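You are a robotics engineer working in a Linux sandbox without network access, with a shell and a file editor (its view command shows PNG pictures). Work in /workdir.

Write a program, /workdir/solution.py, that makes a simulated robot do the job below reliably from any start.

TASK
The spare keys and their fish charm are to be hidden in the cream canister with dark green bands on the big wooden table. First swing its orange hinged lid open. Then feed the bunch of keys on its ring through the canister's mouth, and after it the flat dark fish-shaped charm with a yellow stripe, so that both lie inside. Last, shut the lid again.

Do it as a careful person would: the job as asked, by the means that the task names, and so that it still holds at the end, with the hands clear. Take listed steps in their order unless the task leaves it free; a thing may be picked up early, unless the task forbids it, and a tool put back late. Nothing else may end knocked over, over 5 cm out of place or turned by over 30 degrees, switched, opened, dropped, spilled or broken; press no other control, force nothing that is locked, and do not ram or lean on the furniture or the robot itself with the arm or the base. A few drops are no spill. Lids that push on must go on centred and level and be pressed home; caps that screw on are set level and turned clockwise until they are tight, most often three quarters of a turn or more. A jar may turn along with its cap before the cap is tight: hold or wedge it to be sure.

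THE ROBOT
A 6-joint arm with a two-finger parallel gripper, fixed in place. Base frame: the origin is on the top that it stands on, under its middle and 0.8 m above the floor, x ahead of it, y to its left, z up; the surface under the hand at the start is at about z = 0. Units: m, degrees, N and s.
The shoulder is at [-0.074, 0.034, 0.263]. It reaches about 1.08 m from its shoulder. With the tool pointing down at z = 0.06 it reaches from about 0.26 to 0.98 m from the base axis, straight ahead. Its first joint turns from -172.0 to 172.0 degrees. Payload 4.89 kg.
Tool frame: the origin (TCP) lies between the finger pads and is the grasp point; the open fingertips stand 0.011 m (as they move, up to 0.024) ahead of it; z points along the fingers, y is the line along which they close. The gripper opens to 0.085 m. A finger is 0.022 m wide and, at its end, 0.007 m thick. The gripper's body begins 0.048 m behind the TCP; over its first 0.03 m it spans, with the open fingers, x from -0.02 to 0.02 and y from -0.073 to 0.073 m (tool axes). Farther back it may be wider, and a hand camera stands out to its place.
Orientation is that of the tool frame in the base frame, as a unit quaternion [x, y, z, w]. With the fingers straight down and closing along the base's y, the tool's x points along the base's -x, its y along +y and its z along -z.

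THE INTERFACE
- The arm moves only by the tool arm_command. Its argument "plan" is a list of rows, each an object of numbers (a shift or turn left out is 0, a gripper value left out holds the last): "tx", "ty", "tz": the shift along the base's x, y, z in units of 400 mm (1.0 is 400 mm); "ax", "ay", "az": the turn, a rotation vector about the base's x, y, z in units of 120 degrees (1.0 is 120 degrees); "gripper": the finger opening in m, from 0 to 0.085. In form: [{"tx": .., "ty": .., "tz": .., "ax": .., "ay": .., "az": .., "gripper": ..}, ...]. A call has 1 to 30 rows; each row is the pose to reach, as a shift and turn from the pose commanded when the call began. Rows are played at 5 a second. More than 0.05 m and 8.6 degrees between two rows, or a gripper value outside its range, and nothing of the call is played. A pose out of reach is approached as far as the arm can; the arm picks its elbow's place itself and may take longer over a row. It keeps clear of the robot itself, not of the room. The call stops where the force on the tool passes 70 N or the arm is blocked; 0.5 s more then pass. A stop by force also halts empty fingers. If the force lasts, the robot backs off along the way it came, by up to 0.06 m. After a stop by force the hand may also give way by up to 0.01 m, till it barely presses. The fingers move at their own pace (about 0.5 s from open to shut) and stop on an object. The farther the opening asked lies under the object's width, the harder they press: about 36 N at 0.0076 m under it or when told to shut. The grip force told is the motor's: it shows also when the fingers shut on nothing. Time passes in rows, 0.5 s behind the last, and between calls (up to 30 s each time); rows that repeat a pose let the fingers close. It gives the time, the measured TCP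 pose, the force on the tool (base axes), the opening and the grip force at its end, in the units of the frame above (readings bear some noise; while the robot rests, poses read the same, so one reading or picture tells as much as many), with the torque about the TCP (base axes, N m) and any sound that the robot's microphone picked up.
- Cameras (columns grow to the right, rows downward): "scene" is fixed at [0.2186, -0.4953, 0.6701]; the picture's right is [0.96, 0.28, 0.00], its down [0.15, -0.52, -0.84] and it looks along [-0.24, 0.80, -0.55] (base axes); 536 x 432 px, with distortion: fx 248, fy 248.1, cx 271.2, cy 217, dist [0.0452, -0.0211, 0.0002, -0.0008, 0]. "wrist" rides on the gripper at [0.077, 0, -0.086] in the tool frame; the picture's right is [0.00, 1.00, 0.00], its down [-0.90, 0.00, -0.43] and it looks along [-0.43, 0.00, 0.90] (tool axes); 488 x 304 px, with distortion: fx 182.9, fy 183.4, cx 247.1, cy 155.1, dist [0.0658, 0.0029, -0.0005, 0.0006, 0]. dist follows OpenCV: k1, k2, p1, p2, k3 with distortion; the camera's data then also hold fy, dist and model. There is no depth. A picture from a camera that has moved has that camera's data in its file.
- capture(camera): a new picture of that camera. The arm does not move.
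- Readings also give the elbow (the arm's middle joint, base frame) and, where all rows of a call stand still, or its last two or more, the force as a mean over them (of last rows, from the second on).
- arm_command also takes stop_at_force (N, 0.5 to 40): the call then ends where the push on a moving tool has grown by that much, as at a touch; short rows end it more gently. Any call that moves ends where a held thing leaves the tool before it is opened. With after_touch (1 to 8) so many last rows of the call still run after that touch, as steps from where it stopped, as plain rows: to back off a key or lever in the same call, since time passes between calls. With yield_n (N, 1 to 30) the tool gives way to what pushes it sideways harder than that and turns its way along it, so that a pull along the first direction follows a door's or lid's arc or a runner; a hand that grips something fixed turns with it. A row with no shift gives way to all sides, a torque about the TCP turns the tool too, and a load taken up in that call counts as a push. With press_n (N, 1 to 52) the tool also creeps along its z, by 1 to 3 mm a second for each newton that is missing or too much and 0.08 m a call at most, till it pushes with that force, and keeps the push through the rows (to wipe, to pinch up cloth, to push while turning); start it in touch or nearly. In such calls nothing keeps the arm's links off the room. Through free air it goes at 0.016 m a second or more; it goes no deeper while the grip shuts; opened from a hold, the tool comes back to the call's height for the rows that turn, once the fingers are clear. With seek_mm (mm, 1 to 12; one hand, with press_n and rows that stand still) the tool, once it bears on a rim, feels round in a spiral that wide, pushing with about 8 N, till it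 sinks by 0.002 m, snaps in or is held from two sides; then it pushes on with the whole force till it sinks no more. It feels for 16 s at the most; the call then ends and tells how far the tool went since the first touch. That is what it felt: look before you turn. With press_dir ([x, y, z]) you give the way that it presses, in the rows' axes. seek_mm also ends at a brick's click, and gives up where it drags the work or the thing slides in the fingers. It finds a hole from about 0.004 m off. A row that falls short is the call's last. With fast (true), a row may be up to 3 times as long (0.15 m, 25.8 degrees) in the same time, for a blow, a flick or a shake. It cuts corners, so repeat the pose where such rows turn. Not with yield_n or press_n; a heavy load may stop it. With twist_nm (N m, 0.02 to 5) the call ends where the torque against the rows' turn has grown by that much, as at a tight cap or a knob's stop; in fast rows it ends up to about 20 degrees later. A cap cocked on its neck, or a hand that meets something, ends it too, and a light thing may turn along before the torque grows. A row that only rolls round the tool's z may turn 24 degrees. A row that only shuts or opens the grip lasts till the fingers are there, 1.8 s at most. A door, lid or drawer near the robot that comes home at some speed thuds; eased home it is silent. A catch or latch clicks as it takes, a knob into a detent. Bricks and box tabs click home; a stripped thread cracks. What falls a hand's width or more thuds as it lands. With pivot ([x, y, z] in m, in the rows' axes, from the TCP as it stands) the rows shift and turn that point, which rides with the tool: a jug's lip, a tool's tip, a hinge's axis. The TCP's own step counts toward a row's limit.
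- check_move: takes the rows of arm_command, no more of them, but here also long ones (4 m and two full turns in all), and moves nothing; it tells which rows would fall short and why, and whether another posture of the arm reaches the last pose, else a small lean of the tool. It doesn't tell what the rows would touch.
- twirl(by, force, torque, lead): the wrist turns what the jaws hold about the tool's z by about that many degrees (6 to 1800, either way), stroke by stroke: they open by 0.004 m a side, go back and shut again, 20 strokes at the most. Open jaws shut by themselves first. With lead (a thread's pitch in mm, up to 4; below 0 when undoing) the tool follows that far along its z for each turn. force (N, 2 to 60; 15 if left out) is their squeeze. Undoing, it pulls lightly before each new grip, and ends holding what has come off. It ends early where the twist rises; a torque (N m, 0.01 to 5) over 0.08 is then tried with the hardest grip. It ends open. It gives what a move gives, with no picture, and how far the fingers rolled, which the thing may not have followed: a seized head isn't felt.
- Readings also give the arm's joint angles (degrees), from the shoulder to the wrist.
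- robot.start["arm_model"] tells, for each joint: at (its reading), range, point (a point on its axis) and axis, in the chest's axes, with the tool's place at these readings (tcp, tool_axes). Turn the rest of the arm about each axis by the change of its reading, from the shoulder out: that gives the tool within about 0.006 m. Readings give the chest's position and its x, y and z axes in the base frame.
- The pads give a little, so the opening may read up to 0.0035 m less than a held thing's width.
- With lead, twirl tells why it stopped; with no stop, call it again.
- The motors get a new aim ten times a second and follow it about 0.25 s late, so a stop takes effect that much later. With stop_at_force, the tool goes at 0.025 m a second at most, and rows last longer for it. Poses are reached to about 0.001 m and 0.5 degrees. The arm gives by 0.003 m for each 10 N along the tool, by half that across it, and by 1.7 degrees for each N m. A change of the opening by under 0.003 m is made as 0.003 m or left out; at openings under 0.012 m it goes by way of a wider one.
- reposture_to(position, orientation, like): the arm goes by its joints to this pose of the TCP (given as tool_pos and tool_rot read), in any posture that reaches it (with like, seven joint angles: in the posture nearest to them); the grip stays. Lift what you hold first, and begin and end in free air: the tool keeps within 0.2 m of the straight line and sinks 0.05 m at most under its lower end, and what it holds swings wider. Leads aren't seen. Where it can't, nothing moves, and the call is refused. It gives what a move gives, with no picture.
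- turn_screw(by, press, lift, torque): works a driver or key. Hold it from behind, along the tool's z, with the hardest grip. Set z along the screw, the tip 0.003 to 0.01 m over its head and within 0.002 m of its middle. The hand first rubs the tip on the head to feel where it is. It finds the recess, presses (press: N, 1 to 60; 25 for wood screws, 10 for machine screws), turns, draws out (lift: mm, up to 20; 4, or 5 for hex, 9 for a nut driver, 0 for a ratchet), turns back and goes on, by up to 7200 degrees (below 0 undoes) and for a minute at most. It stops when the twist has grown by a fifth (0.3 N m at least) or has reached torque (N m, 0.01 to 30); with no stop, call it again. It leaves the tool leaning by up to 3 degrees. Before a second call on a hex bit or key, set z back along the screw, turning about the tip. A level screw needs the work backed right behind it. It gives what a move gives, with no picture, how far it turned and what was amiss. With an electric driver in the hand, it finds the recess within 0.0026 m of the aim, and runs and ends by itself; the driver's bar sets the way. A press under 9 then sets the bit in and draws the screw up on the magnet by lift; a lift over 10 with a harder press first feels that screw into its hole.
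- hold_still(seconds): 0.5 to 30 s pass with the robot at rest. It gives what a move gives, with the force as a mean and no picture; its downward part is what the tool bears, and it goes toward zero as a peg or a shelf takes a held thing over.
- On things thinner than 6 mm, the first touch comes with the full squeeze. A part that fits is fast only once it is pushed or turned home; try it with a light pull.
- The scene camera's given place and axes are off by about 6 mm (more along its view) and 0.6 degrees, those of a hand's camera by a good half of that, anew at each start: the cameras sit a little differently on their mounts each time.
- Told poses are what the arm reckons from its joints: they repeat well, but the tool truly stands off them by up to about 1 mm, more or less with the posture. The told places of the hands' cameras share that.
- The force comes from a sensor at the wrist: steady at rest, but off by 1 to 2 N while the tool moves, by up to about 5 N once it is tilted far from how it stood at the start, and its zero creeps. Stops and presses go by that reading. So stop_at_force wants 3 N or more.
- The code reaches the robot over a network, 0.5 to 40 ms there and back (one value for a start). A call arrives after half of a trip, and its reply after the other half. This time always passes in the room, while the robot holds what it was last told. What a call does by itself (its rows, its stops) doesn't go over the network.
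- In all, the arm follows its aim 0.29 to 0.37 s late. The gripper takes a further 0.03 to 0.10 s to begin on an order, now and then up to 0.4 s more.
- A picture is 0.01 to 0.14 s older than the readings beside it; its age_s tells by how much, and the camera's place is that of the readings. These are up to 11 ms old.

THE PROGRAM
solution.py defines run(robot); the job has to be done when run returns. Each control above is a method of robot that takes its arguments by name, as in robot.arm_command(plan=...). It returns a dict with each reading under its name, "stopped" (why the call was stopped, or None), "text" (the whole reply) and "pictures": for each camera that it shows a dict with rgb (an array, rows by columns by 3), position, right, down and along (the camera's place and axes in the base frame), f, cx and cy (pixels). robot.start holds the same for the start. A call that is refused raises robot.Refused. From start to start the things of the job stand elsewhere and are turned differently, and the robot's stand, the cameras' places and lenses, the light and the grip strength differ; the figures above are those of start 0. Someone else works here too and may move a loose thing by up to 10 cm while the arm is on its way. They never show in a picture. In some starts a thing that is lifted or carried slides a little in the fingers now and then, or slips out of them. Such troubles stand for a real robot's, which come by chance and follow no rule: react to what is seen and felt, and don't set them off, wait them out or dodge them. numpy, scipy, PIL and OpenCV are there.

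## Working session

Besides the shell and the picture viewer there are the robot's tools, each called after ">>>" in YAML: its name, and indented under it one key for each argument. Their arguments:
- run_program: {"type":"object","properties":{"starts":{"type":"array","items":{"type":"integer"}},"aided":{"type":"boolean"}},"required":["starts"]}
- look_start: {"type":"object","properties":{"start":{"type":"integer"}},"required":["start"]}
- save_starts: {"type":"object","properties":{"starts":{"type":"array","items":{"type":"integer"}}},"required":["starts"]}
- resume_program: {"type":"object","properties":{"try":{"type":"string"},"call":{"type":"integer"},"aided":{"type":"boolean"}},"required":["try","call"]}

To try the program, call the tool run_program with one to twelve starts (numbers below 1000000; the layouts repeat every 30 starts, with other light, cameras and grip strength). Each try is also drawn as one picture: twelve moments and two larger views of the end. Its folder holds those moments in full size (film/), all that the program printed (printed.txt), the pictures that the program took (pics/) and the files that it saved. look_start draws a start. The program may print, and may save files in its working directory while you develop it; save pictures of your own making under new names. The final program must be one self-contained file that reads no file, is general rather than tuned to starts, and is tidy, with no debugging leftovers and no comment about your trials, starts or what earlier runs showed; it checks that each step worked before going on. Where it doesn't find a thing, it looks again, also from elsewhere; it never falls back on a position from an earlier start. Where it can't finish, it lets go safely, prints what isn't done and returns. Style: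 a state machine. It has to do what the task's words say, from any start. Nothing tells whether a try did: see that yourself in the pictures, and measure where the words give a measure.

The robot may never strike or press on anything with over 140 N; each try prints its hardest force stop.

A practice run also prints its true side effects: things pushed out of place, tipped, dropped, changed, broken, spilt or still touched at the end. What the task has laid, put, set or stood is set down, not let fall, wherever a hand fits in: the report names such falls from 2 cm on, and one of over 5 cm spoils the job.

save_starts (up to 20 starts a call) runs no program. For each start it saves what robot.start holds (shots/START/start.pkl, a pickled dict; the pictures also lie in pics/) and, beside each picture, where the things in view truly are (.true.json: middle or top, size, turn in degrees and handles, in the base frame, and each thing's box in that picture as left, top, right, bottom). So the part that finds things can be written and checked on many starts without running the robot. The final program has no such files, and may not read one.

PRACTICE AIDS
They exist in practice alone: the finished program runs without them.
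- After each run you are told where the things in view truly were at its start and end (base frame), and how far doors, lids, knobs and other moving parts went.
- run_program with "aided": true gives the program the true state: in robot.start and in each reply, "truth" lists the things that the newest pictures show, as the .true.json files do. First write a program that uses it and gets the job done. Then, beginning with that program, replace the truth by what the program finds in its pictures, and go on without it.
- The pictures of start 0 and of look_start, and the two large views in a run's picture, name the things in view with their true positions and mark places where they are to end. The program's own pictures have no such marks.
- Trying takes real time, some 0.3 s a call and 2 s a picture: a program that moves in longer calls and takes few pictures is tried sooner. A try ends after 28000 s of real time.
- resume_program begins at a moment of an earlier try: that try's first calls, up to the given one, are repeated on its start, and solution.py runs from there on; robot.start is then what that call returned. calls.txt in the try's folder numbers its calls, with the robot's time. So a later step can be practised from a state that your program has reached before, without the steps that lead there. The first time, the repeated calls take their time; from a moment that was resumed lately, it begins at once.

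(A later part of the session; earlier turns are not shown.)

```bash
cd /workdir; cat src/30_plan.py; cat dev/exp_carry2.py
```

```text
# ------------------------------------------------------------------------------------ planning

CLUTTER_HEIGHT = 0.15       # the hand travels above whatever else stands near the job
MAST_AT, MAST_RADIUS = (-0.097, -0.160), 0.025      # the pole on the robot's own stand
MARGIN = 0.010              # room kept between the robot and the canister
HOVER = 0.05                # how far above a grasp the hand stops to look
MISS_COST = 0.8             # what a grip's cost grows by each time that it misses
TAB_OPENING = 0.04
PUSH_RADIUS = 0.088         # where the fingertips push the lid, from its hinge
PAD_END = np.array([(x * FINGER_HALF_WIDTH, 0, z) for x in np.linspace(-1, 1, 12) for z in np.linspace(-0.012, 0, 7)])


@dataclass(frozen=True, eq=False)
class Grasp:
    grip: Grip
    tilt: float
    pose: np.ndarray
    cost: float


class Planner:
    """Chooses tool poses that the arm reaches without meeting the canister, the mast or the fixed camera."""

    def __init__(self, start):
        self.linkage = Linkage(start)
        self.scene_camera = np.array(start["pictures"]["scene"]["position"])

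    def room(self, postures, can, opening, held=None, lid_angles=None, free_tips=0.0):
        """Least distance to an obstacle in each posture; the front `free_tips` may touch the lid."""
        poses = self.linkage.poses(postures)
        middles, radii = self.linkage.balls(postures)
        room = (np.minimum(np.linalg.norm(middles - self.scene_camera, axis=-1) - 0.05,
                           np.linalg.norm(middles[..., :2] - MAST_AT, axis=-1) - MAST_RADIUS) - radii).min(-1)
        if can is None:
            return room
        local = hand_points(round(opening, 3))
        local = local if held is None else np.concatenate([local, held])
        points = apply(poses, local)
        angles = None if lid_angles is None else lid_angles[:, None]
        behind_tips = local[:, 2] <= tip_length(opening) - free_tips if free_tips else slice(None)
        return np.minimum.reduce([
            room, can.body_distance(points).min(-1), can.lid_distance(points[:, behind_tips], angles).min(-1),
            (np.minimum(can.body_distance(middles), can.lid_distance(middles, angles)) - radii).min(-1)])

    def room_along(self, poses, can, opening, **options):
        """Least room on the way through these poses; negative if the arm cannot follow it."""
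        postures = self.linkage.postures(poses)
        if not self.linkage.allows(postures).all() or np.abs(np.diff(postures[:, ROLL])).max(initial=0) > np.pi:
            return -1.0
        return self.room(postures, can, opening, **options).min()

    def lowest(self, postures, held=None):
        """The height of the lowest point of the hand and of what it holds."""
        local = hand_points(WIDE)[::5]
        local = np.concatenate([local, tip_corners(0.0)] + ([] if held is None else [held]))
        return apply(self.linkage.poses(postures), local)[..., 2].min(-1)

    def raised(self, posture, floor, held):
        """The posture above this one with the hand over `floor`.

        Far out, the tool is pitched to stay within reach; close in, it is taken outward to keep the elbow off the mast.
        """
        pose = self.linkage.poses(posture)
        for pitch in np.arange(0, 50, 4) * DEG:
            axes = turn(heading(posture[SWING] - np.pi / 2), pitch) @ pose[:3, :3]
            lifted = self.linkage.postures(frame(pose[:3, 3], axes))
            lifted[ROLL] = posture[ROLL]
            lifted[HEIGHT] += max(0.0, floor - self.lowest(lifted, held))
            if self.linkage.allows(lifted, spare=0.002):
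                outward = lifted + np.outer(np.arange(0, 0.2, 0.01), np.eye(6)[REACH])
                return outward[np.argmax(self.room(outward, None, WIDE) > 2.5 * MARGIN)]
        return None

    def between(self, stops, step):
        """Postures along the straight legs through these stops, close enough for one row each."""
        path = [stops[0]]
        for a, b in zip(stops[:-1], stops[1:]):
            tcp = self.linkage.poses(np.linspace(a, b, 25))[:, :3, 3]
            length = 24 * np.linalg.norm(np.diff(tcp, axis=0), axis=1).max()
            change = np.abs(b - a)
            spin = np.hypot(change[SWING], change[PITCH]) + change[LEAN] + change[ROLL]
            count = int(np.ceil(max(length / step, spin / min(8 * DEG, step / 0.17))))
            path.extend(np.linspace(a, b, count + 1)[1:])

    def ways(self, first, last, held):
        """Lists of stops between two postures, each with the room that it should keep; the plainest first."""
        start, goal = self.linkage.poses(np.array([first, last]))[:, :2, 3]
        for need in (2 * MARGIN, MARGIN / 2):
            if np.linalg.norm(goal - start) < 0.04 and np.abs(last - first)[PITCH:].max() < 30 * DEG:
                yield [first, last], need
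            for floor in np.arange(CLUTTER_HEIGHT, 0.32, 0.03):
                yield [first, self.raised(first, floor, held), self.raised(last, floor, held), last], need
        dice = np.random.default_rng(0)
        for _ in range(150):
            floor = dice.uniform(0.2, 0.3)
            leave, arrive = [end + dice.normal(size=6) * [0.06, 0.03, 0, 0.15, 0.15, 0] * dice.integers(2)
                             + [0, 0, 0.02, 0, 0, 0] for end in (first, last)]
            across = [self.raised(stop, floor, held) for stop in (leave, arrive)]
            yield [first, leave, *across, arrive, last], MARGIN / 2

    def route(self, start, goal, can, opening, held=None, step=0.04):
        """Postures from `start` to `goal`: up over the clutter and the canister, across and down."""
        ends = self.linkage.postures(np.array([start, goal]))
        leaving, arriving = self.room(ends, can, opening, held) - 0.002
        bottom = self.lowest(ends, held).min() - 0.01

        def is_free(leg, least):
            samples = self.between(leg, 0.012)
            return (self.linkage.allows(samples, spare=0.0).all() and self.lowest(samples, held).min() > bottom
                    and all(self.room(samples[k::3], can, opening, held).min(initial=1) > least for k in range(3)))

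        if self.linkage.allows(ends[1], spare=0.002) and arriving > 0:
            for stops, need in self.ways(*ends, held):
                half = len(stops) // 2 - 1
                limits = [leaving] * half + [need if half else min(leaving, arriving)] + [arriving] * half
                if (all(stop is not None for stop in stops)
                        and all(is_free(stops[k:k + 2], min(need, limit)) for k, limit in enumerate(limits))):
                    return self.between(stops, step)
        raise Setback("there is no free way to the next place")

    def could_meet(self, postures, can, opening, held):
        """In which postures the robot would be in the canister's way if someone were to shift it."""
        if can is None:
            return np.zeros(len(postures), bool)
        return (self.room(postures, can, opening, held) < 0.1) & (self.lowest(postures, held) < can.height + 0.01)

    def grasp(self, thing, can, grip, tilt, least_room=MARGIN / 2):
        """This pinch with the fingertips on the table, or None if there is no room for it."""
        axes = pointing_down(thing.yaw + grip.yaw, tilt)
        pad = (PAD_END + [0, 0, tip_length(grip.width)]) @ axes.T
        bottom = pad[:, 2].min()
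        contact = pad[pad[:, 2] < bottom + thing.shape.edge].mean(0)
        tcp = apply(thing.pose, np.array([[grip.x, grip.y, 0]]))[0] - contact
        pose = frame([tcp[0], tcp[1], -bottom], axes)
        if apply(pose, HAND_BODY)[:, 2].min() < MARGIN:
            return None
        way_down = line(shifted(pose, HOVER * UP), shifted(pose, -0.001 * UP), 0.018)
        room = self.room_along(way_down, can, grip.opening)
        if room < least_room:
            return None
        posture = self.linkage.postures(pose)
        tight = max(0.0, 1 - room / (2.5 * MARGIN))
        stretched = not self.linkage.allows(posture, spare=0.02)
        hanging = (thing.pose[:3, 3] - pose[:3, 3]) @ axes[:, 2] - tip_length(grip.width)
        return Grasp(grip, tilt, pose, grip.cost + (tilt / (25 * DEG)) ** 2 + 8 * tight ** 2 + 0.5 * stretched
                     + 60 * max(0.0, -hanging - 0.004) + 0.05 * abs(posture[ROLL]))

    def best_grasp(self, thing, can, misses):
        """The easiest way to pinch a lying thing, or None; grips that have missed count for less."""
        choices = [(grip.cost + MISS_COST * misses[grip] + (tilt / 25) ** 2, grip, tilt)
                   for grip in thing.shape.grips for tilt in range(-60, 61, 3) if abs(tilt) >= grip.least_tilt]
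        best, least = None, np.inf
        for bound, grip, tilt in sorted(choices, key=lambda choice: choice[0]):
            if bound > least:
                break
            grasp = self.grasp(thing, can, grip, tilt * DEG)
            if grasp and grasp.cost + MISS_COST * misses[grip] < least:
                best, least = grasp, grasp.cost + MISS_COST * misses[grip]
        return best

    def view(self, spot, height, can, now, points=None, roll=None, held=None):
        """A tool pose that puts the camera about `height` over `spot`, with `points` in its sight."""
        roll = self.linkage.postures(now)[ROLL] if roll is None else roll
        inward = unit((self.linkage.hub - spot) * [1, 1, 0])
        poses, costs = [], []
        for back, lower in itertools.product((0, 0.05, 0.1, 0.17, 0.25), (0, 0.04)):
            eye = spot + (height - lower) * UP + back * inward
            aim = turn(np.cross(inward, UP), -np.arctan2(back, height - lower))
            for yaw, tilt in itertools.product(np.arange(0, 360, 15), (0, 7, 14, 21)):
                axes = aim @ pointing_down(yaw * DEG, tilt * DEG)
                poses.append(frame(eye - axes @ CAMERA_AT, axes))
                costs.append(12 * back + 15 * lower + abs(tilt - 11) / 25)
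        poses = np.array(poses)
        postures = self.linkage.postures(poses)
        costs = np.array(costs) + 0.4 * np.abs(postures[:, ROLL] - roll)
        points = spot[None] if points is None else points
        costs += 12 * (1 - np.array([in_sight(pose, points, can) for pose in poses]))
        floor = min(height - 0.13, CLUTTER_HEIGHT)
        for k in np.argsort(costs):
            if (self.linkage.allows(postures[k]) and self.lowest(postures[k], held) > floor
                    and all(self.room(postures[[k]], can, width, held)[0] > 2 * MARGIN for width in (0.0, WIDE))):
                return poses[k]
        raise Setback("no place to look from")

    def lookout(self, bearing):
        """A high pose near the robot's own base, looking outward along `bearing`."""
        postures = np.array([[bearing - 11 * DEG, reach, 0.325, 14 * DEG, 0, 0]
                             for reach in np.arange(0.29, 0.5, 0.02)])
        return self.linkage.poses(postures[np.argmax(self.room(postures, None, WIDE) > 2.5 * MARGIN)])

    def lid_lift(self, can, end):
        """The poses that pinch the lid's tab by its sides and swing it to `end`: (way in, swing, way out)."""
        angles = np.linspace(can.angle, end, 21)
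        choices = itertools.product(range(-30, 31, 10), (0, 4, -4, 8, -8, 16, -16, 24, -24), (1, -1))
        for offset, lean, side in sorted(choices, key=lambda c: (c[0] / 20) ** 2 + (c[1] / 3) ** 2 - 0.35 * c[2]):
            pitch = max(angles.mean() + offset * DEG, 0.0)
            axes = pointing_down(np.pi * (side > 0), side * pitch, lean * DEG)
            depth = 0.007 * np.cos(2 * min(pitch, 45 * DEG)) + 0.01 * abs(np.sin(lean * DEG))
            on_tab = np.array([HINGE_BACK + LID_RADIUS + 0.003, 0, LID_THICKNESS / 2 - depth])
            on_tip = [side * FINGER_HALF_WIDTH * min(2 - pitch / (45 * DEG), 1), 0, tip_length(TAB_WIDTH)]
            hold = frame(on_tab - axes @ on_tip, axes)
            clear = shifted(hold, -0.045 * axes[:, 2])
            swing = np.array([can.lid_frame(angle) @ hold for angle in angles])
            before, after = can.lid_frame() @ clear, can.lid_frame(end) @ clear
            if self.room_along(np.concatenate([[before], swing, [after]]), can, TAB_OPENING, free_tips=0.04,
                               lid_angles=np.r_[can.angle, angles, end]) > 0.001:
                return before, swing, after
        raise Setback("the lid's tab is out of reach")

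    def lid_push(self, can, end):
        """Poses that take the shut fingertips along the lid's arc and so push it to `end`."""
        side = np.sign(can.angle - end)
        angles = np.linspace(can.angle + side * (24 if side < 0 else 17) * DEG, end, 30)
        lids = [can.lid_frame(angle) for angle in angles]
        lid_angles = np.minimum(angles, can.angle) if side > 0 else np.maximum(angles, can.angle)
        across = np.cross(UP, unit((can.foot - self.linkage.hub) * [1, 1, 0]))
        best = None
        for skew, outward, trail in itertools.product((0, 180, 15, 165, -15, -165), (0, 8, 16, 24, 32), (0, 12)):
            axes = (turn(across, -outward * DEG) @ turn(lids[0][:3, 1], -side * trail * DEG)
                    @ pointing_down(can.yaw + skew * DEG))
            corners = tip_corners(0.0) @ axes.T
            middle = corners.mean(0)
            poses = []
            for lid in lids:
                gap = ((middle - corners) @ (side * lid[:3, 2])).max()
                touch = [PUSH_RADIUS, 0, LID_THICKNESS + gap if side > 0 else -gap]
                poses.append(frame(apply(lid, np.array([touch]))[0] - middle, axes))
            path = np.array([shifted(poses[0], 0.05 * UP)] + poses)
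            room = self.room_along(path, can, 0.0, free_tips=0.055, lid_angles=np.r_[can.angle, lid_angles])
            cost = (outward / 16) ** 2 + abs(np.sin(skew * DEG)) + 0.2 * (trail == 0) + 0.3 * (skew > 90)
            if room > 0.002 and (best is None or cost < best[0]):
                best = cost, path
        if best is None:
            raise Setback("the lid is out of reach")
        return best[1]

    def feeding(self, can, held, opening, like=None):
        """Poses (over the mouth, as deep as the hand fits) that take the held points inside, or None."""
        across = np.cross(UP, unit((can.foot - self.linkage.hub) * [1, 1, 0]))
        choices = [] if like is None else [(-2.0, like[:3, :3])]
        choices += [(0.0, turn(across, -outward * DEG) @ pointing_down(can.yaw + skew * DEG, tilt * DEG))
                    for skew, tilt, outward in itertools.product(range(-120, 121, 20), range(-40, 41, 10), (0, 10))]
        entering = np.concatenate([held, tip_corners(opening), tip_corners(opening) - [0, 0, 0.012]])
        options = []
        for cost, axes in choices:
            middle, radius = cv2.minEnclosingCircle((entering @ axes.T)[:, :2].astype(np.float32) * 1000)
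            over = frame([can.x - middle[0] / 1000, can.y - middle[1] / 1000,
                          RIM_HEIGHT + 0.035 - (entering @ axes[2]).min()], axes)
            posture = self.linkage.postures(over)
            if radius / 1000 < MOUTH_RADIUS - 0.002 and self.linkage.allows(posture):
                options.append((cost + 0.15 * radius + 2 * slant(over) + 0.1 * abs(posture[ROLL]), over))
        best = None
        depths = np.arange(0, 0.1, 0.004)
        for cost, over in sorted(options, key=lambda option: option[0]):
            if best is not None and cost + 30 * 0.085 > best[0]:
                break
            postures = self.linkage.postures(np.array([shifted(over, -depth * UP) for depth in depths]))
            room = self.room(postures, can, opening)
            fits = np.argmin(np.r_[(room > 0.004) & self.linkage.allows(postures), False])
            deep = shifted(over, -depths[max(fits - 1, 0)] * UP)
            height = apply(deep, held)[:, 2].mean()
            cost += 30 * height + 2 * max(0.0, 1 - room[0] / 0.025)
            if height < RIM_HEIGHT - 0.015 and (best is None or cost < best[0]):
                best = cost, over, deep
        return best and best[1:]


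def in_sight(pose, points, can):
    """The share of the points that the hand's camera sees, clear of the fingers and the canister."""
    eye = apply(pose, CAMERA_AT[None])[0]
    x, y, z = ((points - eye) @ pose[:3, :3]).T
    depth, down = -0.43 * x + 0.903 * z, -0.903 * x - 0.43 * z
    seen = (np.abs(y) < 1.1 * depth) & (down > -0.72 * depth) & (down < 0.11 * depth)
    if can is not None and points[:, 2].max() < RIM_HEIGHT / 2:
        rays = np.linspace(points, eye, 30)
        seen &= can.distance(rays[2:]).min(0) > 0.006
    return seen.mean()


import sys,time; sys.path.insert(0,'/workdir/dev')
from exp_map3 import *
got=first_runs()
rng=np.random.default_rng(0); SC=rng.exponential(1,1500)[:,None]*heading(rng.uniform(0,7,1500))
def risk(pts,f,can):
    land=pts[:,None]+0.22*pts[:,2,None,None]*SC; e,c,t=true_room(land,f)
    return np.mean(np.where(e<0.005,1,np.where(c<0.025,0.4,np.where(t<0.02,0.15,0))),1)
class P2(Planner):
    def ways(self,first,last,held):
        if self.par: 
            for n,w in enumerate(self.low_ways(first,last,held)): self.n=n; yield w
        self.n=-1
        yield from super().ways(first,last,held)
    def low_ways(self,first,last,held):
        side,base,scale,keep,pen=self.par; can,table=self.can,self.table
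        start,goal=self.linkage.poses(np.array([first,last]))[:,:3,3]
        rises=start*[1,1,0]+np.concatenate([np.zeros((1,3))]+[circle(r,count=12) for r in side])
        d=np.linalg.norm((rises-can.foot)[:,:2],axis=1); rises=rises[d>=min(d[0]-keep,0.21)]
        turns=can.foot+np.concatenate([circle(r,count=18) for r in (0.07,0.12,0.17,0.22)])
        stops=np.array([[start,a+z*UP,b+z*UP,goal] for a in rises for b in turns for z in (0.185,0.24,0.3)])
        stops=np.insert(stops,3,goal*[1,1,0]+np.maximum(stops[:,2,2:],goal[2])*UP,axis=1)
        pts=np.linspace(stops[:,:-1],stops[:,1:],10)
        lid=can.lid_distance(pts[:,:,1:3]+0.0*UP).min((0,2))
        cost=((np.exp(-table.room(pts)/(scale*pts[...,2]))+base).mean(0)*np.linalg.norm(np.diff(stops,axis=1),axis=-1)).sum(-1)
        cost+=pen*ramp(lid,0.075,0.04)
        order=[k for k in np.argsort(cost) if lid[k]>0.04]
        for k in order[:400:4]:
            for part in (0.7,0.0):
                out=[]
                for p,spot in ((first,stops[k,1]),(first+part*(last-first),stops[k,2]),(last,stops[k,3])):
                    pose=self.linkage.poses(p); q=self.linkage.postures(frame([spot[0],spot[1],0.1],pose[:3,:3])); q[PITCH:]=p[PITCH:]
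                    out.append(self.raised(q,max(spot[2]-0.025,0),held))
                if goal[2]>=stops[k,2,2]: out[2]=last
                yield [first,first,*out,last] if 0 else [first,*out,last,last],2*MARGIN
pars=[None,((),0.1,0.25,0,0.03),((0.05,0.09),0.1,0.25,0,0.03),((0.05,0.09),0.1,0.25,0.04,0.03),((0.05,0.09),0.03,0.25,0.04,0.03),((0.05,0.09),0.1,0.25,0.09,0.03)]
tot=[]
for s in range(30):
    R,can,T,pics=case(got[s]); d,c,k,f=layout(s); P=P2(d)
    K=Lying(KEYS,*k); kk=T['bunch of keys']; can=Canister(*c,WIDE_OPEN) if s==12 else can
    if s!=12: K=Lying(KEYS,*kk['centre'][:2],kk['yaw']*DEG)
    g=P.best_grasp(K,can,Counter())
    h=Held(K,g.pose,g.grip.width); over,_=P.feeding(can,h.points,h.width+RELEASE); now=shifted(g.pose,HOVER*UP)
    P.can=can; P.table=TableMap(pics,can,K.pose[:3,3]); row=[]; txt=''
    for par in pars:
        P.par=par; t0=time.process_time(); r=P.route(now,over,can,h.width,h.points,0.025); dt=time.process_time()-t0
        Tt=P.linkage.poses(r); pts=Tt[:,:3,3]-0.022*UP; pts=pts[np.linalg.norm((pts-can.foot)[:,:2],axis=1)>0.04]
        rk=risk(pts,f,can); row.append((rk.sum(),rk.mean(),rk[:15].mean(),dt)); txt+=' | %2d z%.2f %2.0f'%(P.n,pts[:,2].max(),100*rk.mean())
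    print('%2d'%s,txt); tot.append(row)
print(np.mean(tot,0).T)
```

```bash
cd /workdir; cat src/70_job.py
```

```text
# ------------------------------------------------------------------------------------- the job

class State(Enum):
    FIND_CANISTER = auto()
    MEASURE_CANISTER = auto()
    CHECK_CANISTER = auto()
    FIND_THING = auto()
    LIFT_LID = auto()
    PUSH_LID_OPEN = auto()
    PICK = auto()
    SET_ASIDE = auto()
    FEED = auto()
    CHECK_INSIDE = auto()
    SHUT_LID = auto()
    DONE = auto()


MOST_VISITS = 18            # of any one state
AWKWARD = 2.4               # the cost from which a grasp is worth making room for
TAB_SWING, SHUT_ENOUGH = 60 * DEG, 5 * DEG
RELEASE = 0.009             # how much the fingers open to let go
NUDGES = (0, 0.007, -0.007)     # shifts of the aim at the mouth, one for each try with the same hold
SURVEY = [(-0.2, 0), (0.16, 0), (-0.36, 0), (0, -0.16), (0, 0.16), (-0.22, -0.18), (-0.22, 0.18), (0.25, -0.12),
          (0.25, 0.12)]     # places to look at, (beyond, to the left of) the canister as the robot sees it


@dataclass(frozen=True, eq=False)
class Held:
    thing: Lying            # as it lay when it was pinched
    pose: np.ndarray        # of the tool at that moment
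    width: float

    @property
    def points(self):
        """The thing's outline in the tool frame."""
        return apply(np.linalg.inv(self.pose) @ self.thing.pose, self.thing.shape.outline)

    def slid(self, shift):
        return replace(self, thing=replace(self.thing, x=self.thing.x + shift[0], y=self.thing.y + shift[1]))


class Job:
    """Each state does one step and notes what came of it; `decide` picks the next from these notes."""

    def __init__(self, robot):
        self.arm = Arm(robot)
        self.planner = Planner(robot.start)
        shots = robot.start["pictures"]
        self.start_pictures = [Picture(shots["wrist"], self.arm.pose, self.arm.opening), Picture(shots["scene"])]
        self.pictures = []          # taken since anything was last moved
        self.mount_error = np.zeros(3)
        self.bearings = []          # along which the canister is still to be looked for
        self.survey = itertools.cycle(SURVEY)
        self.can = None
        self.measured = False
        self.can_checked = True     # False whenever the canister or its lid may have moved
        self.lid_pressed = False
        self.floor = None           # how the canister's floor looked when the last thing had arrived
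        self.waiting = [KEYS, FISH]     # not yet seen inside, in their order
        self.target = None          # the thing to be looked for or picked next
        self.lying = {}             # where things have been seen on the table
        self.lost_at = {}           # where things went out of sight
        self.held = None
        self.let_go = False         # something may have arrived in the canister
        self.nudges = []            # those not yet tried with the thing that is held
        self.bad_spots = []         # where the table was not free
        self.misses = Counter()     # tries with each grip that came to nothing
        self.times_set_aside = Counter()
        self.visits = Counter()
        self.setbacks_in_a_row = Counter()

    def run(self):
        state = State.FIND_CANISTER
        while state is not State.DONE and self.visits[state] < MOST_VISITS:
            self.visits[state] += 1
            try:
                getattr(self, state.name.lower())()
                self.setbacks_in_a_row[state] = 0
            except Setback as setback:
                self.setbacks_in_a_row[state] += 1
                print(f"{state.name}: {setback}")
            state = self.decide()
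        self.finish(state)

    def decide(self):
        """The next state. A thing that the open lid would shut off is moved out of the way beforehand."""
        if self.can is None:
            return State.FIND_CANISTER
        if not self.measured:
            return State.MEASURE_CANISTER
        if not self.can_checked:
            return State.CHECK_CANISTER
        lid_open, lid_shut = self.can.angle > OPEN_ENOUGH, self.can.angle < SHUT_ENOUGH
        if self.held is not None:
            feedable = lid_open and self.held.thing.shape is self.waiting[0] and self.nudges
            return State.FEED if feedable else State.SET_ASIDE
        if self.let_go and lid_open:
            return State.CHECK_INSIDE
        if not self.waiting:
            return State.DONE if lid_shut and self.lid_pressed else State.SHUT_LID
        if lid_shut and self.setbacks_in_a_row[State.FIND_THING] < 4:
            for self.target in self.waiting:
                if self.target not in self.lying:
                    return State.FIND_THING
                if self.gains_by_shut_lid(AWKWARD):
                    return State.PICK
        if not lid_open:
            return State.LIFT_LID if self.can.angle < 35 * DEG else State.PUSH_LID_OPEN
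        self.target = self.waiting[0]
        if self.target not in self.lying:
            return State.FIND_THING
        return State.SHUT_LID if self.gains_by_shut_lid(np.inf) else State.PICK

    def gains_by_shut_lid(self, limit):
        """Whether the open lid makes the target's grasp cost `limit` or more, and the shut lid does not."""
        def cost(angle):
            grasp = self.planner.best_grasp(self.lying[self.target], replace(self.can, angle=angle), self.misses)
            return grasp.cost if grasp else np.inf

        when_open = cost(max(self.can.angle, WIDE_OPEN))
        return when_open >= limit and self.times_set_aside[self.target] < 3 and cost(0.0) < when_open - 1.5

    # ---- moving and looking

    @property
    def load(self):
        return None if self.held is None else self.held.points

    def travel(self, goal, opening=None):
        """Go to `goal` by a free way; where the canister could be met, slowly and ready to stop."""
        width = self.arm.opening if opening is None else opening
        route = self.planner.route(self.arm.aim, goal, self.can, width, self.load, 0.025 if self.held else 0.04)
        route = np.concatenate([route, route[[-1, -1]]])
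        poses = self.planner.linkage.poses(route)
        near = self.planner.could_meet(route, self.can, width, self.load)[1:]
        wary = near & (np.diff(poses[:, 2, 3]) < 0.005)
        try:
            with self.carrying():
                for leg in np.split(np.arange(len(wary)), np.flatnonzero(np.diff(wary)) + 1):
                    if self.arm.follow(poses[leg + 1], opening, WARY_FORCE if wary[leg[0]] else None):
                        raise Setback("the hand met something on its way")
        except Setback:
            self.can_checked = False
            self.arm.retrace(poses)
            raise

    def move_over(self, spot, height, points=None, roll=None):
        self.travel(self.planner.view(spot, height, self.can, self.arm.pose, points, roll, self.load))

    def photograph(self):
        picture = self.arm.photograph().correct(self.mount_error)
        if self.held is None:
            self.pictures.append(picture)
        return picture

    def look(self):
        """A new picture, and the canister as it shows there, if it does. It must still be in its place."""
        picture = self.photograph()
        seen = follow_canister(picture, self.can)
        if np.linalg.norm(seen.foot - self.can.foot) > 0.008 if seen else canister_is_missing(picture, self.can):
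            self.can, self.can_checked = seen or self.can, False
            raise Setback("the canister is not where it was")
        return picture, seen

    def bearing(self, point):
        """The direction of a point as seen from the arm's first joint."""
        x, y = point[:2] - self.planner.linkage.hub[:2]
        return np.arctan2(y, x)

    def table_views(self, first=None):
        """The pictures at hand, then new ones: of the spot `first` and of the next places round the canister."""
        yield from self.pictures[::-1]
        outward = heading(self.bearing(self.can.foot))
        spots = (self.can.foot + beyond * outward + aside * np.cross(UP, outward)
                 for beyond, aside in itertools.islice(self.survey, 3))
        for spot in itertools.chain([] if first is None else [first], spots):
            self.move_over(spot, 0.32, spot + circle(0.12, count=8))
            yield self.look()[0]

    # ---- the canister

    def find_canister(self):
        """Look where the start's pictures hint at the canister, and after that all round."""
        here = self.bearing(self.arm.pose[:3, 3])
        self.bearings += [self.bearing(can.foot) for can in map(spot_canister, self.start_pictures) if can]
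        self.start_pictures = []
        self.bearings = self.bearings or sorted(np.arange(-105, 126, 33) * DEG, key=lambda way: abs(way - here))
        self.travel(self.planner.lookout(self.bearings.pop(0)), WIDE)
        self.can = spot_canister(self.photograph())

    def measure_canister(self):
        """Look at the shut lid from two opposite sides, which also shows how the camera sits."""
        top = self.can.foot + LID_TOP * UP
        roll = np.copysign(np.pi / 2, self.planner.linkage.postures(self.arm.pose)[ROLL])
        found = None
        try:
            pair = []
            for side in (1, -1):
                self.move_over(top, 0.18, top + circle(0.06, count=12), side * roll)
                pair.append(self.photograph())
            found = measure_shut_canister(pair, self.can)
        finally:
            self.can, self.mount_error = found or (None, self.mount_error)
        if found is None:
            raise Setback("the two views do not show one canister")
        self.measured = True
        for picture in self.pictures:
            picture.correct(self.mount_error)

    def check_canister(self):
        """See where the canister stands and how far its lid is open; in doubt, from another place each time."""
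        doubt = self.setbacks_in_a_row[State.CHECK_CANISTER]
        top = self.can.foot + RIM_HEIGHT * UP
        points = np.concatenate([top + circle(0.055, count=8), apply(self.can.lid_frame(), LID_POINTS[::12])])
        height = (0.18 if self.can.angle < 20 * DEG else 0.24) + 0.05 * min(doubt, 2)
        spot = top + 0.04 * (doubt > 1) * heading(2.0 * doubt)
        self.move_over(spot, height, points, np.sin(doubt) if doubt else None)
        seen = survey_canister(self.photograph(), self.can)
        if seen is None:
            raise Setback("the canister does not show clearly")
        if np.linalg.norm(seen.foot - self.can.foot) > 0.015:
            self.can = replace(seen, yaw=self.can.yaw)
            raise Setback("the canister has to be looked at in its new place")
        self.can, self.can_checked = seen, True

    def lift_lid(self):
        """Pinch the tab and swing the lid up until the fingertips fit under it."""
        self.travel(self.planner.lid_lift(self.can, TAB_SWING)[0], TAB_OPENING)
        picture, seen = self.look()
        self.can = expected = replace(self.can, x=seen.x, y=seen.y) if seen else self.can
        if seen and picture.eye[2] > LID_TOP + 0.06:        # from lower down, the lid shows edge-on
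            self.can = snap([picture], best_yaw([picture], expected, 0.002), (3, 0))[0]
            if abs(wrap(self.can.yaw - expected.yaw)) > 10 * DEG:
                raise Setback("the tab is not where it was expected")
        before, swing, _ = self.planner.lid_lift(self.can, TAB_SWING)
        if np.abs(before - self.arm.aim)[:3, :3].max() > 0.1:
            self.travel(before)
        self.can_checked = self.lid_pressed = False
        self.arm.go(before)
        try:
            self.arm.go(swing[0], 0.005, touch=TOUCH_FORCE)
            if np.linalg.norm(self.arm.pose[:3, 3] - swing[0, :3, 3]) > 0.003:
                raise Setback("a finger met the lid")
            self.arm.set_fingers(TAB_WIDTH - 0.003)
            if abs(self.arm.opening - TAB_WIDTH) > 0.002:
                raise Setback("the fingers missed the tab")
            self.arm.follow(swing[1:])
            self.can = replace(self.can, angle=TAB_SWING)
            self.can_checked = abs(self.arm.opening - TAB_WIDTH) < 0.002
        finally:
            self.arm.set_fingers(TAB_OPENING)
            self.arm.go(shifted(self.arm.pose, -0.045 * self.arm.pose[:3, 2]))

    def begin_push(self, end):
        """Bring the shut fingertips next to the lid; gives the rest of the way that pushes it to `end`."""
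        path = self.planner.lid_push(self.can, end)
        self.travel(path[0], 0.0)
        self.look()
        self.can_checked = False
        try:
            if self.arm.go(path[1], 0.005, touch=TOUCH_FORCE):
                raise Setback("the fingers came down on the lid")
            self.look()
        except Setback:
            self.arm.go(path[0])
            raise
        self.can = replace(self.can, angle=end)
        return path[2:]

    def push_lid_open(self):
        """Push the half-open lid on from below, past upright."""
        path = self.begin_push(WIDE_OPEN)
        try:
            self.arm.follow(path, touch=6.0)
        finally:
            self.arm.go(shifted(self.arm.pose, 0.03 * heading(self.can.yaw) + 0.01 * UP))

    def shut_lid(self):
        """Push the lid over from behind, then press it down until it bears on the rim."""
        path = self.begin_push(6 * DEG)
        try:
            if not self.arm.follow(path, touch=8.0):
                touched = self.arm.go(shifted(self.arm.pose, -0.016 * UP), 0.001, touch=5.0)
                gap = apply(self.arm.pose, tip_corners(0.0))[:, 2].min() - LID_TOP
                self.lid_pressed = touched and abs(gap) < 0.004
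        finally:
            self.arm.rise(0.03)

    # ---- the keys and the fish

    def faces(self):
        """The faces that the target may show: it can only have turned over by falling."""
        return (0, 1) if self.target in self.lost_at else (0,)

    def find_thing(self):
        for picture in self.table_views(self.lost_at.get(self.target)):
            thing = find(self.target, picture, self.can, self.can.foot, 0.52, self.faces(), 0.5)
            if thing:
                self.lying[self.target] = thing
                return
        self.pictures.clear()
        raise Setback(f"the {self.target.name} cannot be found")

    def locate(self):
        """The target as a new picture shows it near where it was last seen, unless the fingers hide it."""
        picture = self.look()[0]
        last = self.lying.pop(self.target)
        thing = find(self.target, picture, self.can, last.pose[:3, 3], 0.13, self.faces(), 0.6)
        if thing is None and picture.sample(apply(last.pose, self.target.outline)[None])[1].mean() < 0.6:
            thing = last
        if thing is None:
            self.pictures.clear()
            self.lost_at[self.target] = last.pose[:3, 3] * [1, 1, 0]
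            raise Setback(f"the {self.target.name} is not where it was")
        self.lying[self.target] = thing
        return thing

    def pick(self):
        """Look at the target from above and again from just over it, then pinch it."""
        thing = self.lying[self.target]
        spot = thing.pose[:3, 3]
        grasp = self.planner.best_grasp(thing, self.can, self.misses)
        roll = self.planner.linkage.postures(grasp.pose)[ROLL] if grasp else None
        height = 0.22 + 0.03 * (self.setbacks_in_a_row[State.PICK] // 2 % 3)
        self.move_over(spot, height, spot + circle(0.05, count=8), roll)
        thing = self.locate()
        grasp = self.planner.best_grasp(thing, self.can, self.misses)
        if grasp is None:
            raise Setback(f"there is no room to take the {self.target.name}")
        self.misses[grasp.grip] += 1        # taken back once it holds
        self.travel(shifted(grasp.pose, HOVER * UP), grasp.grip.opening)
        seen = self.locate()
        if np.hypot(seen.x - thing.x, seen.y - thing.y) > 0.012 or abs(wrap(seen.yaw - thing.yaw)) > 15 * DEG:
            raise Setback(f"the {self.target.name} did not stay in place")
        for change in (0, -3, 3):
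            corrected = self.planner.grasp(seen, self.can, grasp.grip, grasp.tilt + change * DEG, MARGIN / 4)
            if corrected:
                return self.pinch(seen, corrected)
        raise Setback(f"there is no room to take the {self.target.name} this way")

    def pinch(self, thing, grasp):
        """Feel for the table with the open fingers, shut them just above it and lift."""
        grip = grasp.grip
        growth = (tip_length(grip.width) - tip_length(grip.opening)) * np.cos(grasp.tilt)
        on_table = shifted(grasp.pose, -growth * UP)
        self.arm.go(shifted(on_table, 0.035 * UP))
        try:
            touched = (self.arm.go(shifted(on_table, 0.009 * UP), 0.004, touch=TOUCH_FORCE)
                       or self.arm.go(shifted(on_table, -0.005 * UP), 0.001, touch=TOUCH_FORCE))
            high = self.arm.pose[2, 3] - on_table[2, 3]
            if not touched or high > 0.0028:
                raise Setback("the fingers did not come down on the table")
            self.arm.go(shifted(grasp.pose, (high + 0.0006) * UP))
            self.arm.set_fingers(0.0)
            if not grip.width - 0.004 < self.arm.opening < grip.opening - 0.002:
                raise Setback(f"the fingers missed the {thing.shape.name}")
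        except Setback:
            self.pictures.clear()
            self.arm.go(shifted(self.arm.pose, 0.002 * UP), opening=grip.opening)
            self.arm.rise(HOVER)
            raise
        self.misses[grip] -= 1
        self.held, self.nudges = Held(thing, self.arm.pose, self.arm.opening), list(NUDGES)
        del self.lying[thing.shape]
        with self.carrying():
            self.arm.go(shifted(self.arm.pose, HOVER * UP), 0.01)

    @contextmanager
    def carrying(self):
        """Notice it when the held thing leaves the fingers."""
        try:
            yield
        finally:
            if self.held is not None and self.arm.opening < 0.004:
                shape, self.held = self.held.thing.shape, None
                below = self.lost_at[shape] = self.arm.pose[:3, 3] * [1, 1, 0]
                self.pictures.clear()
                if np.linalg.norm(below - self.can.foot) < 0.1 and self.arm.pose[2, 3] > RIM_HEIGHT / 2:
                    self.let_go, self.can_checked = shape is self.waiting[0], False
                raise Setback(f"the {shape.name} slipped out of the fingers")

    def set_aside(self):
        """Lay the held thing on bare table where the open lid will not be in the way."""
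        thing, pose = self.free_place()
        self.travel(shifted(pose, HOVER * UP))
        with self.carrying():
            touched = (self.arm.go(shifted(pose, 0.007 * UP), 0.005, touch=TOUCH_FORCE)
                       or self.arm.go(shifted(pose, -0.006 * UP), 0.001, touch=TOUCH_FORCE))
            if not touched or self.arm.pose[2, 3] > pose[2, 3] + 0.015:
                self.bad_spots.append(thing.pose[:3, 3])
                self.arm.go(shifted(pose, HOVER * UP))
                raise Setback("the table is not free there")
        self.lying[thing.shape] = thing
        self.times_set_aside[thing.shape] += 1
        self.release()
        self.arm.rise(HOVER)

    def release(self):
        width, self.held = self.held.width, None
        self.pictures.clear()
        self.arm.set_fingers(min(width + RELEASE, WIDE))

    def free_place(self):
        """How the held thing could lie nearby and be easy to take, and the tool's pose to lay it so."""
        held = self.held
        lay = held.thing.pose[:3, 3]
        open_can = replace(self.can, angle=WIDE_OPEN)
        outward = heading(self.bearing(self.can.foot))
        for picture in self.table_views():
            spots = [spot for spot in bare_table(picture, self.can, 0.06)
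                     if np.linalg.norm(spot - self.can.foot) > 0.15
                     and all(np.linalg.norm(spot - bad) > 0.06 for bad in self.bad_spots)]
            for spot in sorted(spots, key=lambda spot: np.linalg.norm(spot - lay) + 0.5 * spot @ outward)[:24:3]:
                thing = replace(held.thing, x=spot[0], y=spot[1])
                pose = shifted(held.pose, thing.pose[:3, 3] - lay)
                way_down = line(shifted(pose, HOVER * UP), pose, 0.02)
                if self.planner.room_along(way_down, self.can, held.width + RELEASE) > 2 * MARGIN:
                    grasp = self.planner.best_grasp(thing, open_can, self.misses)
                    if grasp and grasp.cost < AWKWARD / 2:
                        return thing, pose
        raise Setback("there is no free place on the table")

    def way_in(self, held, like=None):
        """Tool poses over the mouth and deep in it; a hold that does not fit through is given up."""
        poses = self.planner.feeding(self.can, held.points, held.width + RELEASE, like)
        if poses is None:
            self.nudges.clear()
            raise Setback(f"the {held.thing.shape.name} does not fit through the mouth as it is held")
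        return poses

    def feed(self):
        """Take the held thing through the mouth as deep as the hand fits, and let go of it there."""
        held = self.held
        over, _ = self.way_in(held)
        self.travel(over)
        picture, seen = self.look()
        self.can = replace(self.can, x=seen.x, y=seen.y) if seen else self.can
        slide = mark_shift(held.thing, picture, picture.tool @ np.linalg.inv(held.pose), 0.035)
        along = unit(held.pose[:3, 0] * [1, 1, 0])
        held = held.slid(along * ((0.0 if slide is None else slide @ along) + self.nudges.pop(0)))
        over, deep = self.way_in(held, over)
        self.travel(over)
        with self.carrying():
            try:
                self.arm.go(deep, 0.004, touch=3.0)
                if apply(self.arm.pose, held.points)[:, 2].mean() > RIM_HEIGHT - 0.012:
                    raise Setback(f"the {held.thing.shape.name} caught on the rim")
                self.look()
            except Setback:
                self.arm.go(over, 0.01)
                raise
        self.lost_at[held.thing.shape] = self.can.foot
        self.let_go = True
        self.release()
        self.arm.go(over)

    def check_inside(self):
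        """Look through the mouth for the thing that was let go."""
        self.move_over(self.can.foot + RIM_HEIGHT * UP, 0.17)
        picture, seen = self.look()
        floor = canister_floor(picture, seen or self.can)
        self.let_go = False
        if not has_arrived(self.waiting[0], floor, self.floor):
            raise Setback(f"the {self.waiting[0].name} did not arrive")
        self.floor = floor
        self.waiting.pop(0)

    def finish(self, state):
        """Leave the hand empty and clear, and tell what is not done."""
        with suppress(Setback):
            if self.held is not None:
                self.travel(shifted(self.held.pose, HOVER * UP))
                self.arm.go(self.held.pose, 0.004, touch=TOUCH_FORCE)
                self.release()
        with suppress(Setback):
            self.arm.rise(0.03)
        if state is not State.DONE:
            left = [f"the {shape.name} into the canister" for shape in self.waiting]
            print(f"Gave up at {state.name}. Not done: {', '.join(left + ['the lid shut over them'])}.")


def run(robot):
    Job(robot).run()
```

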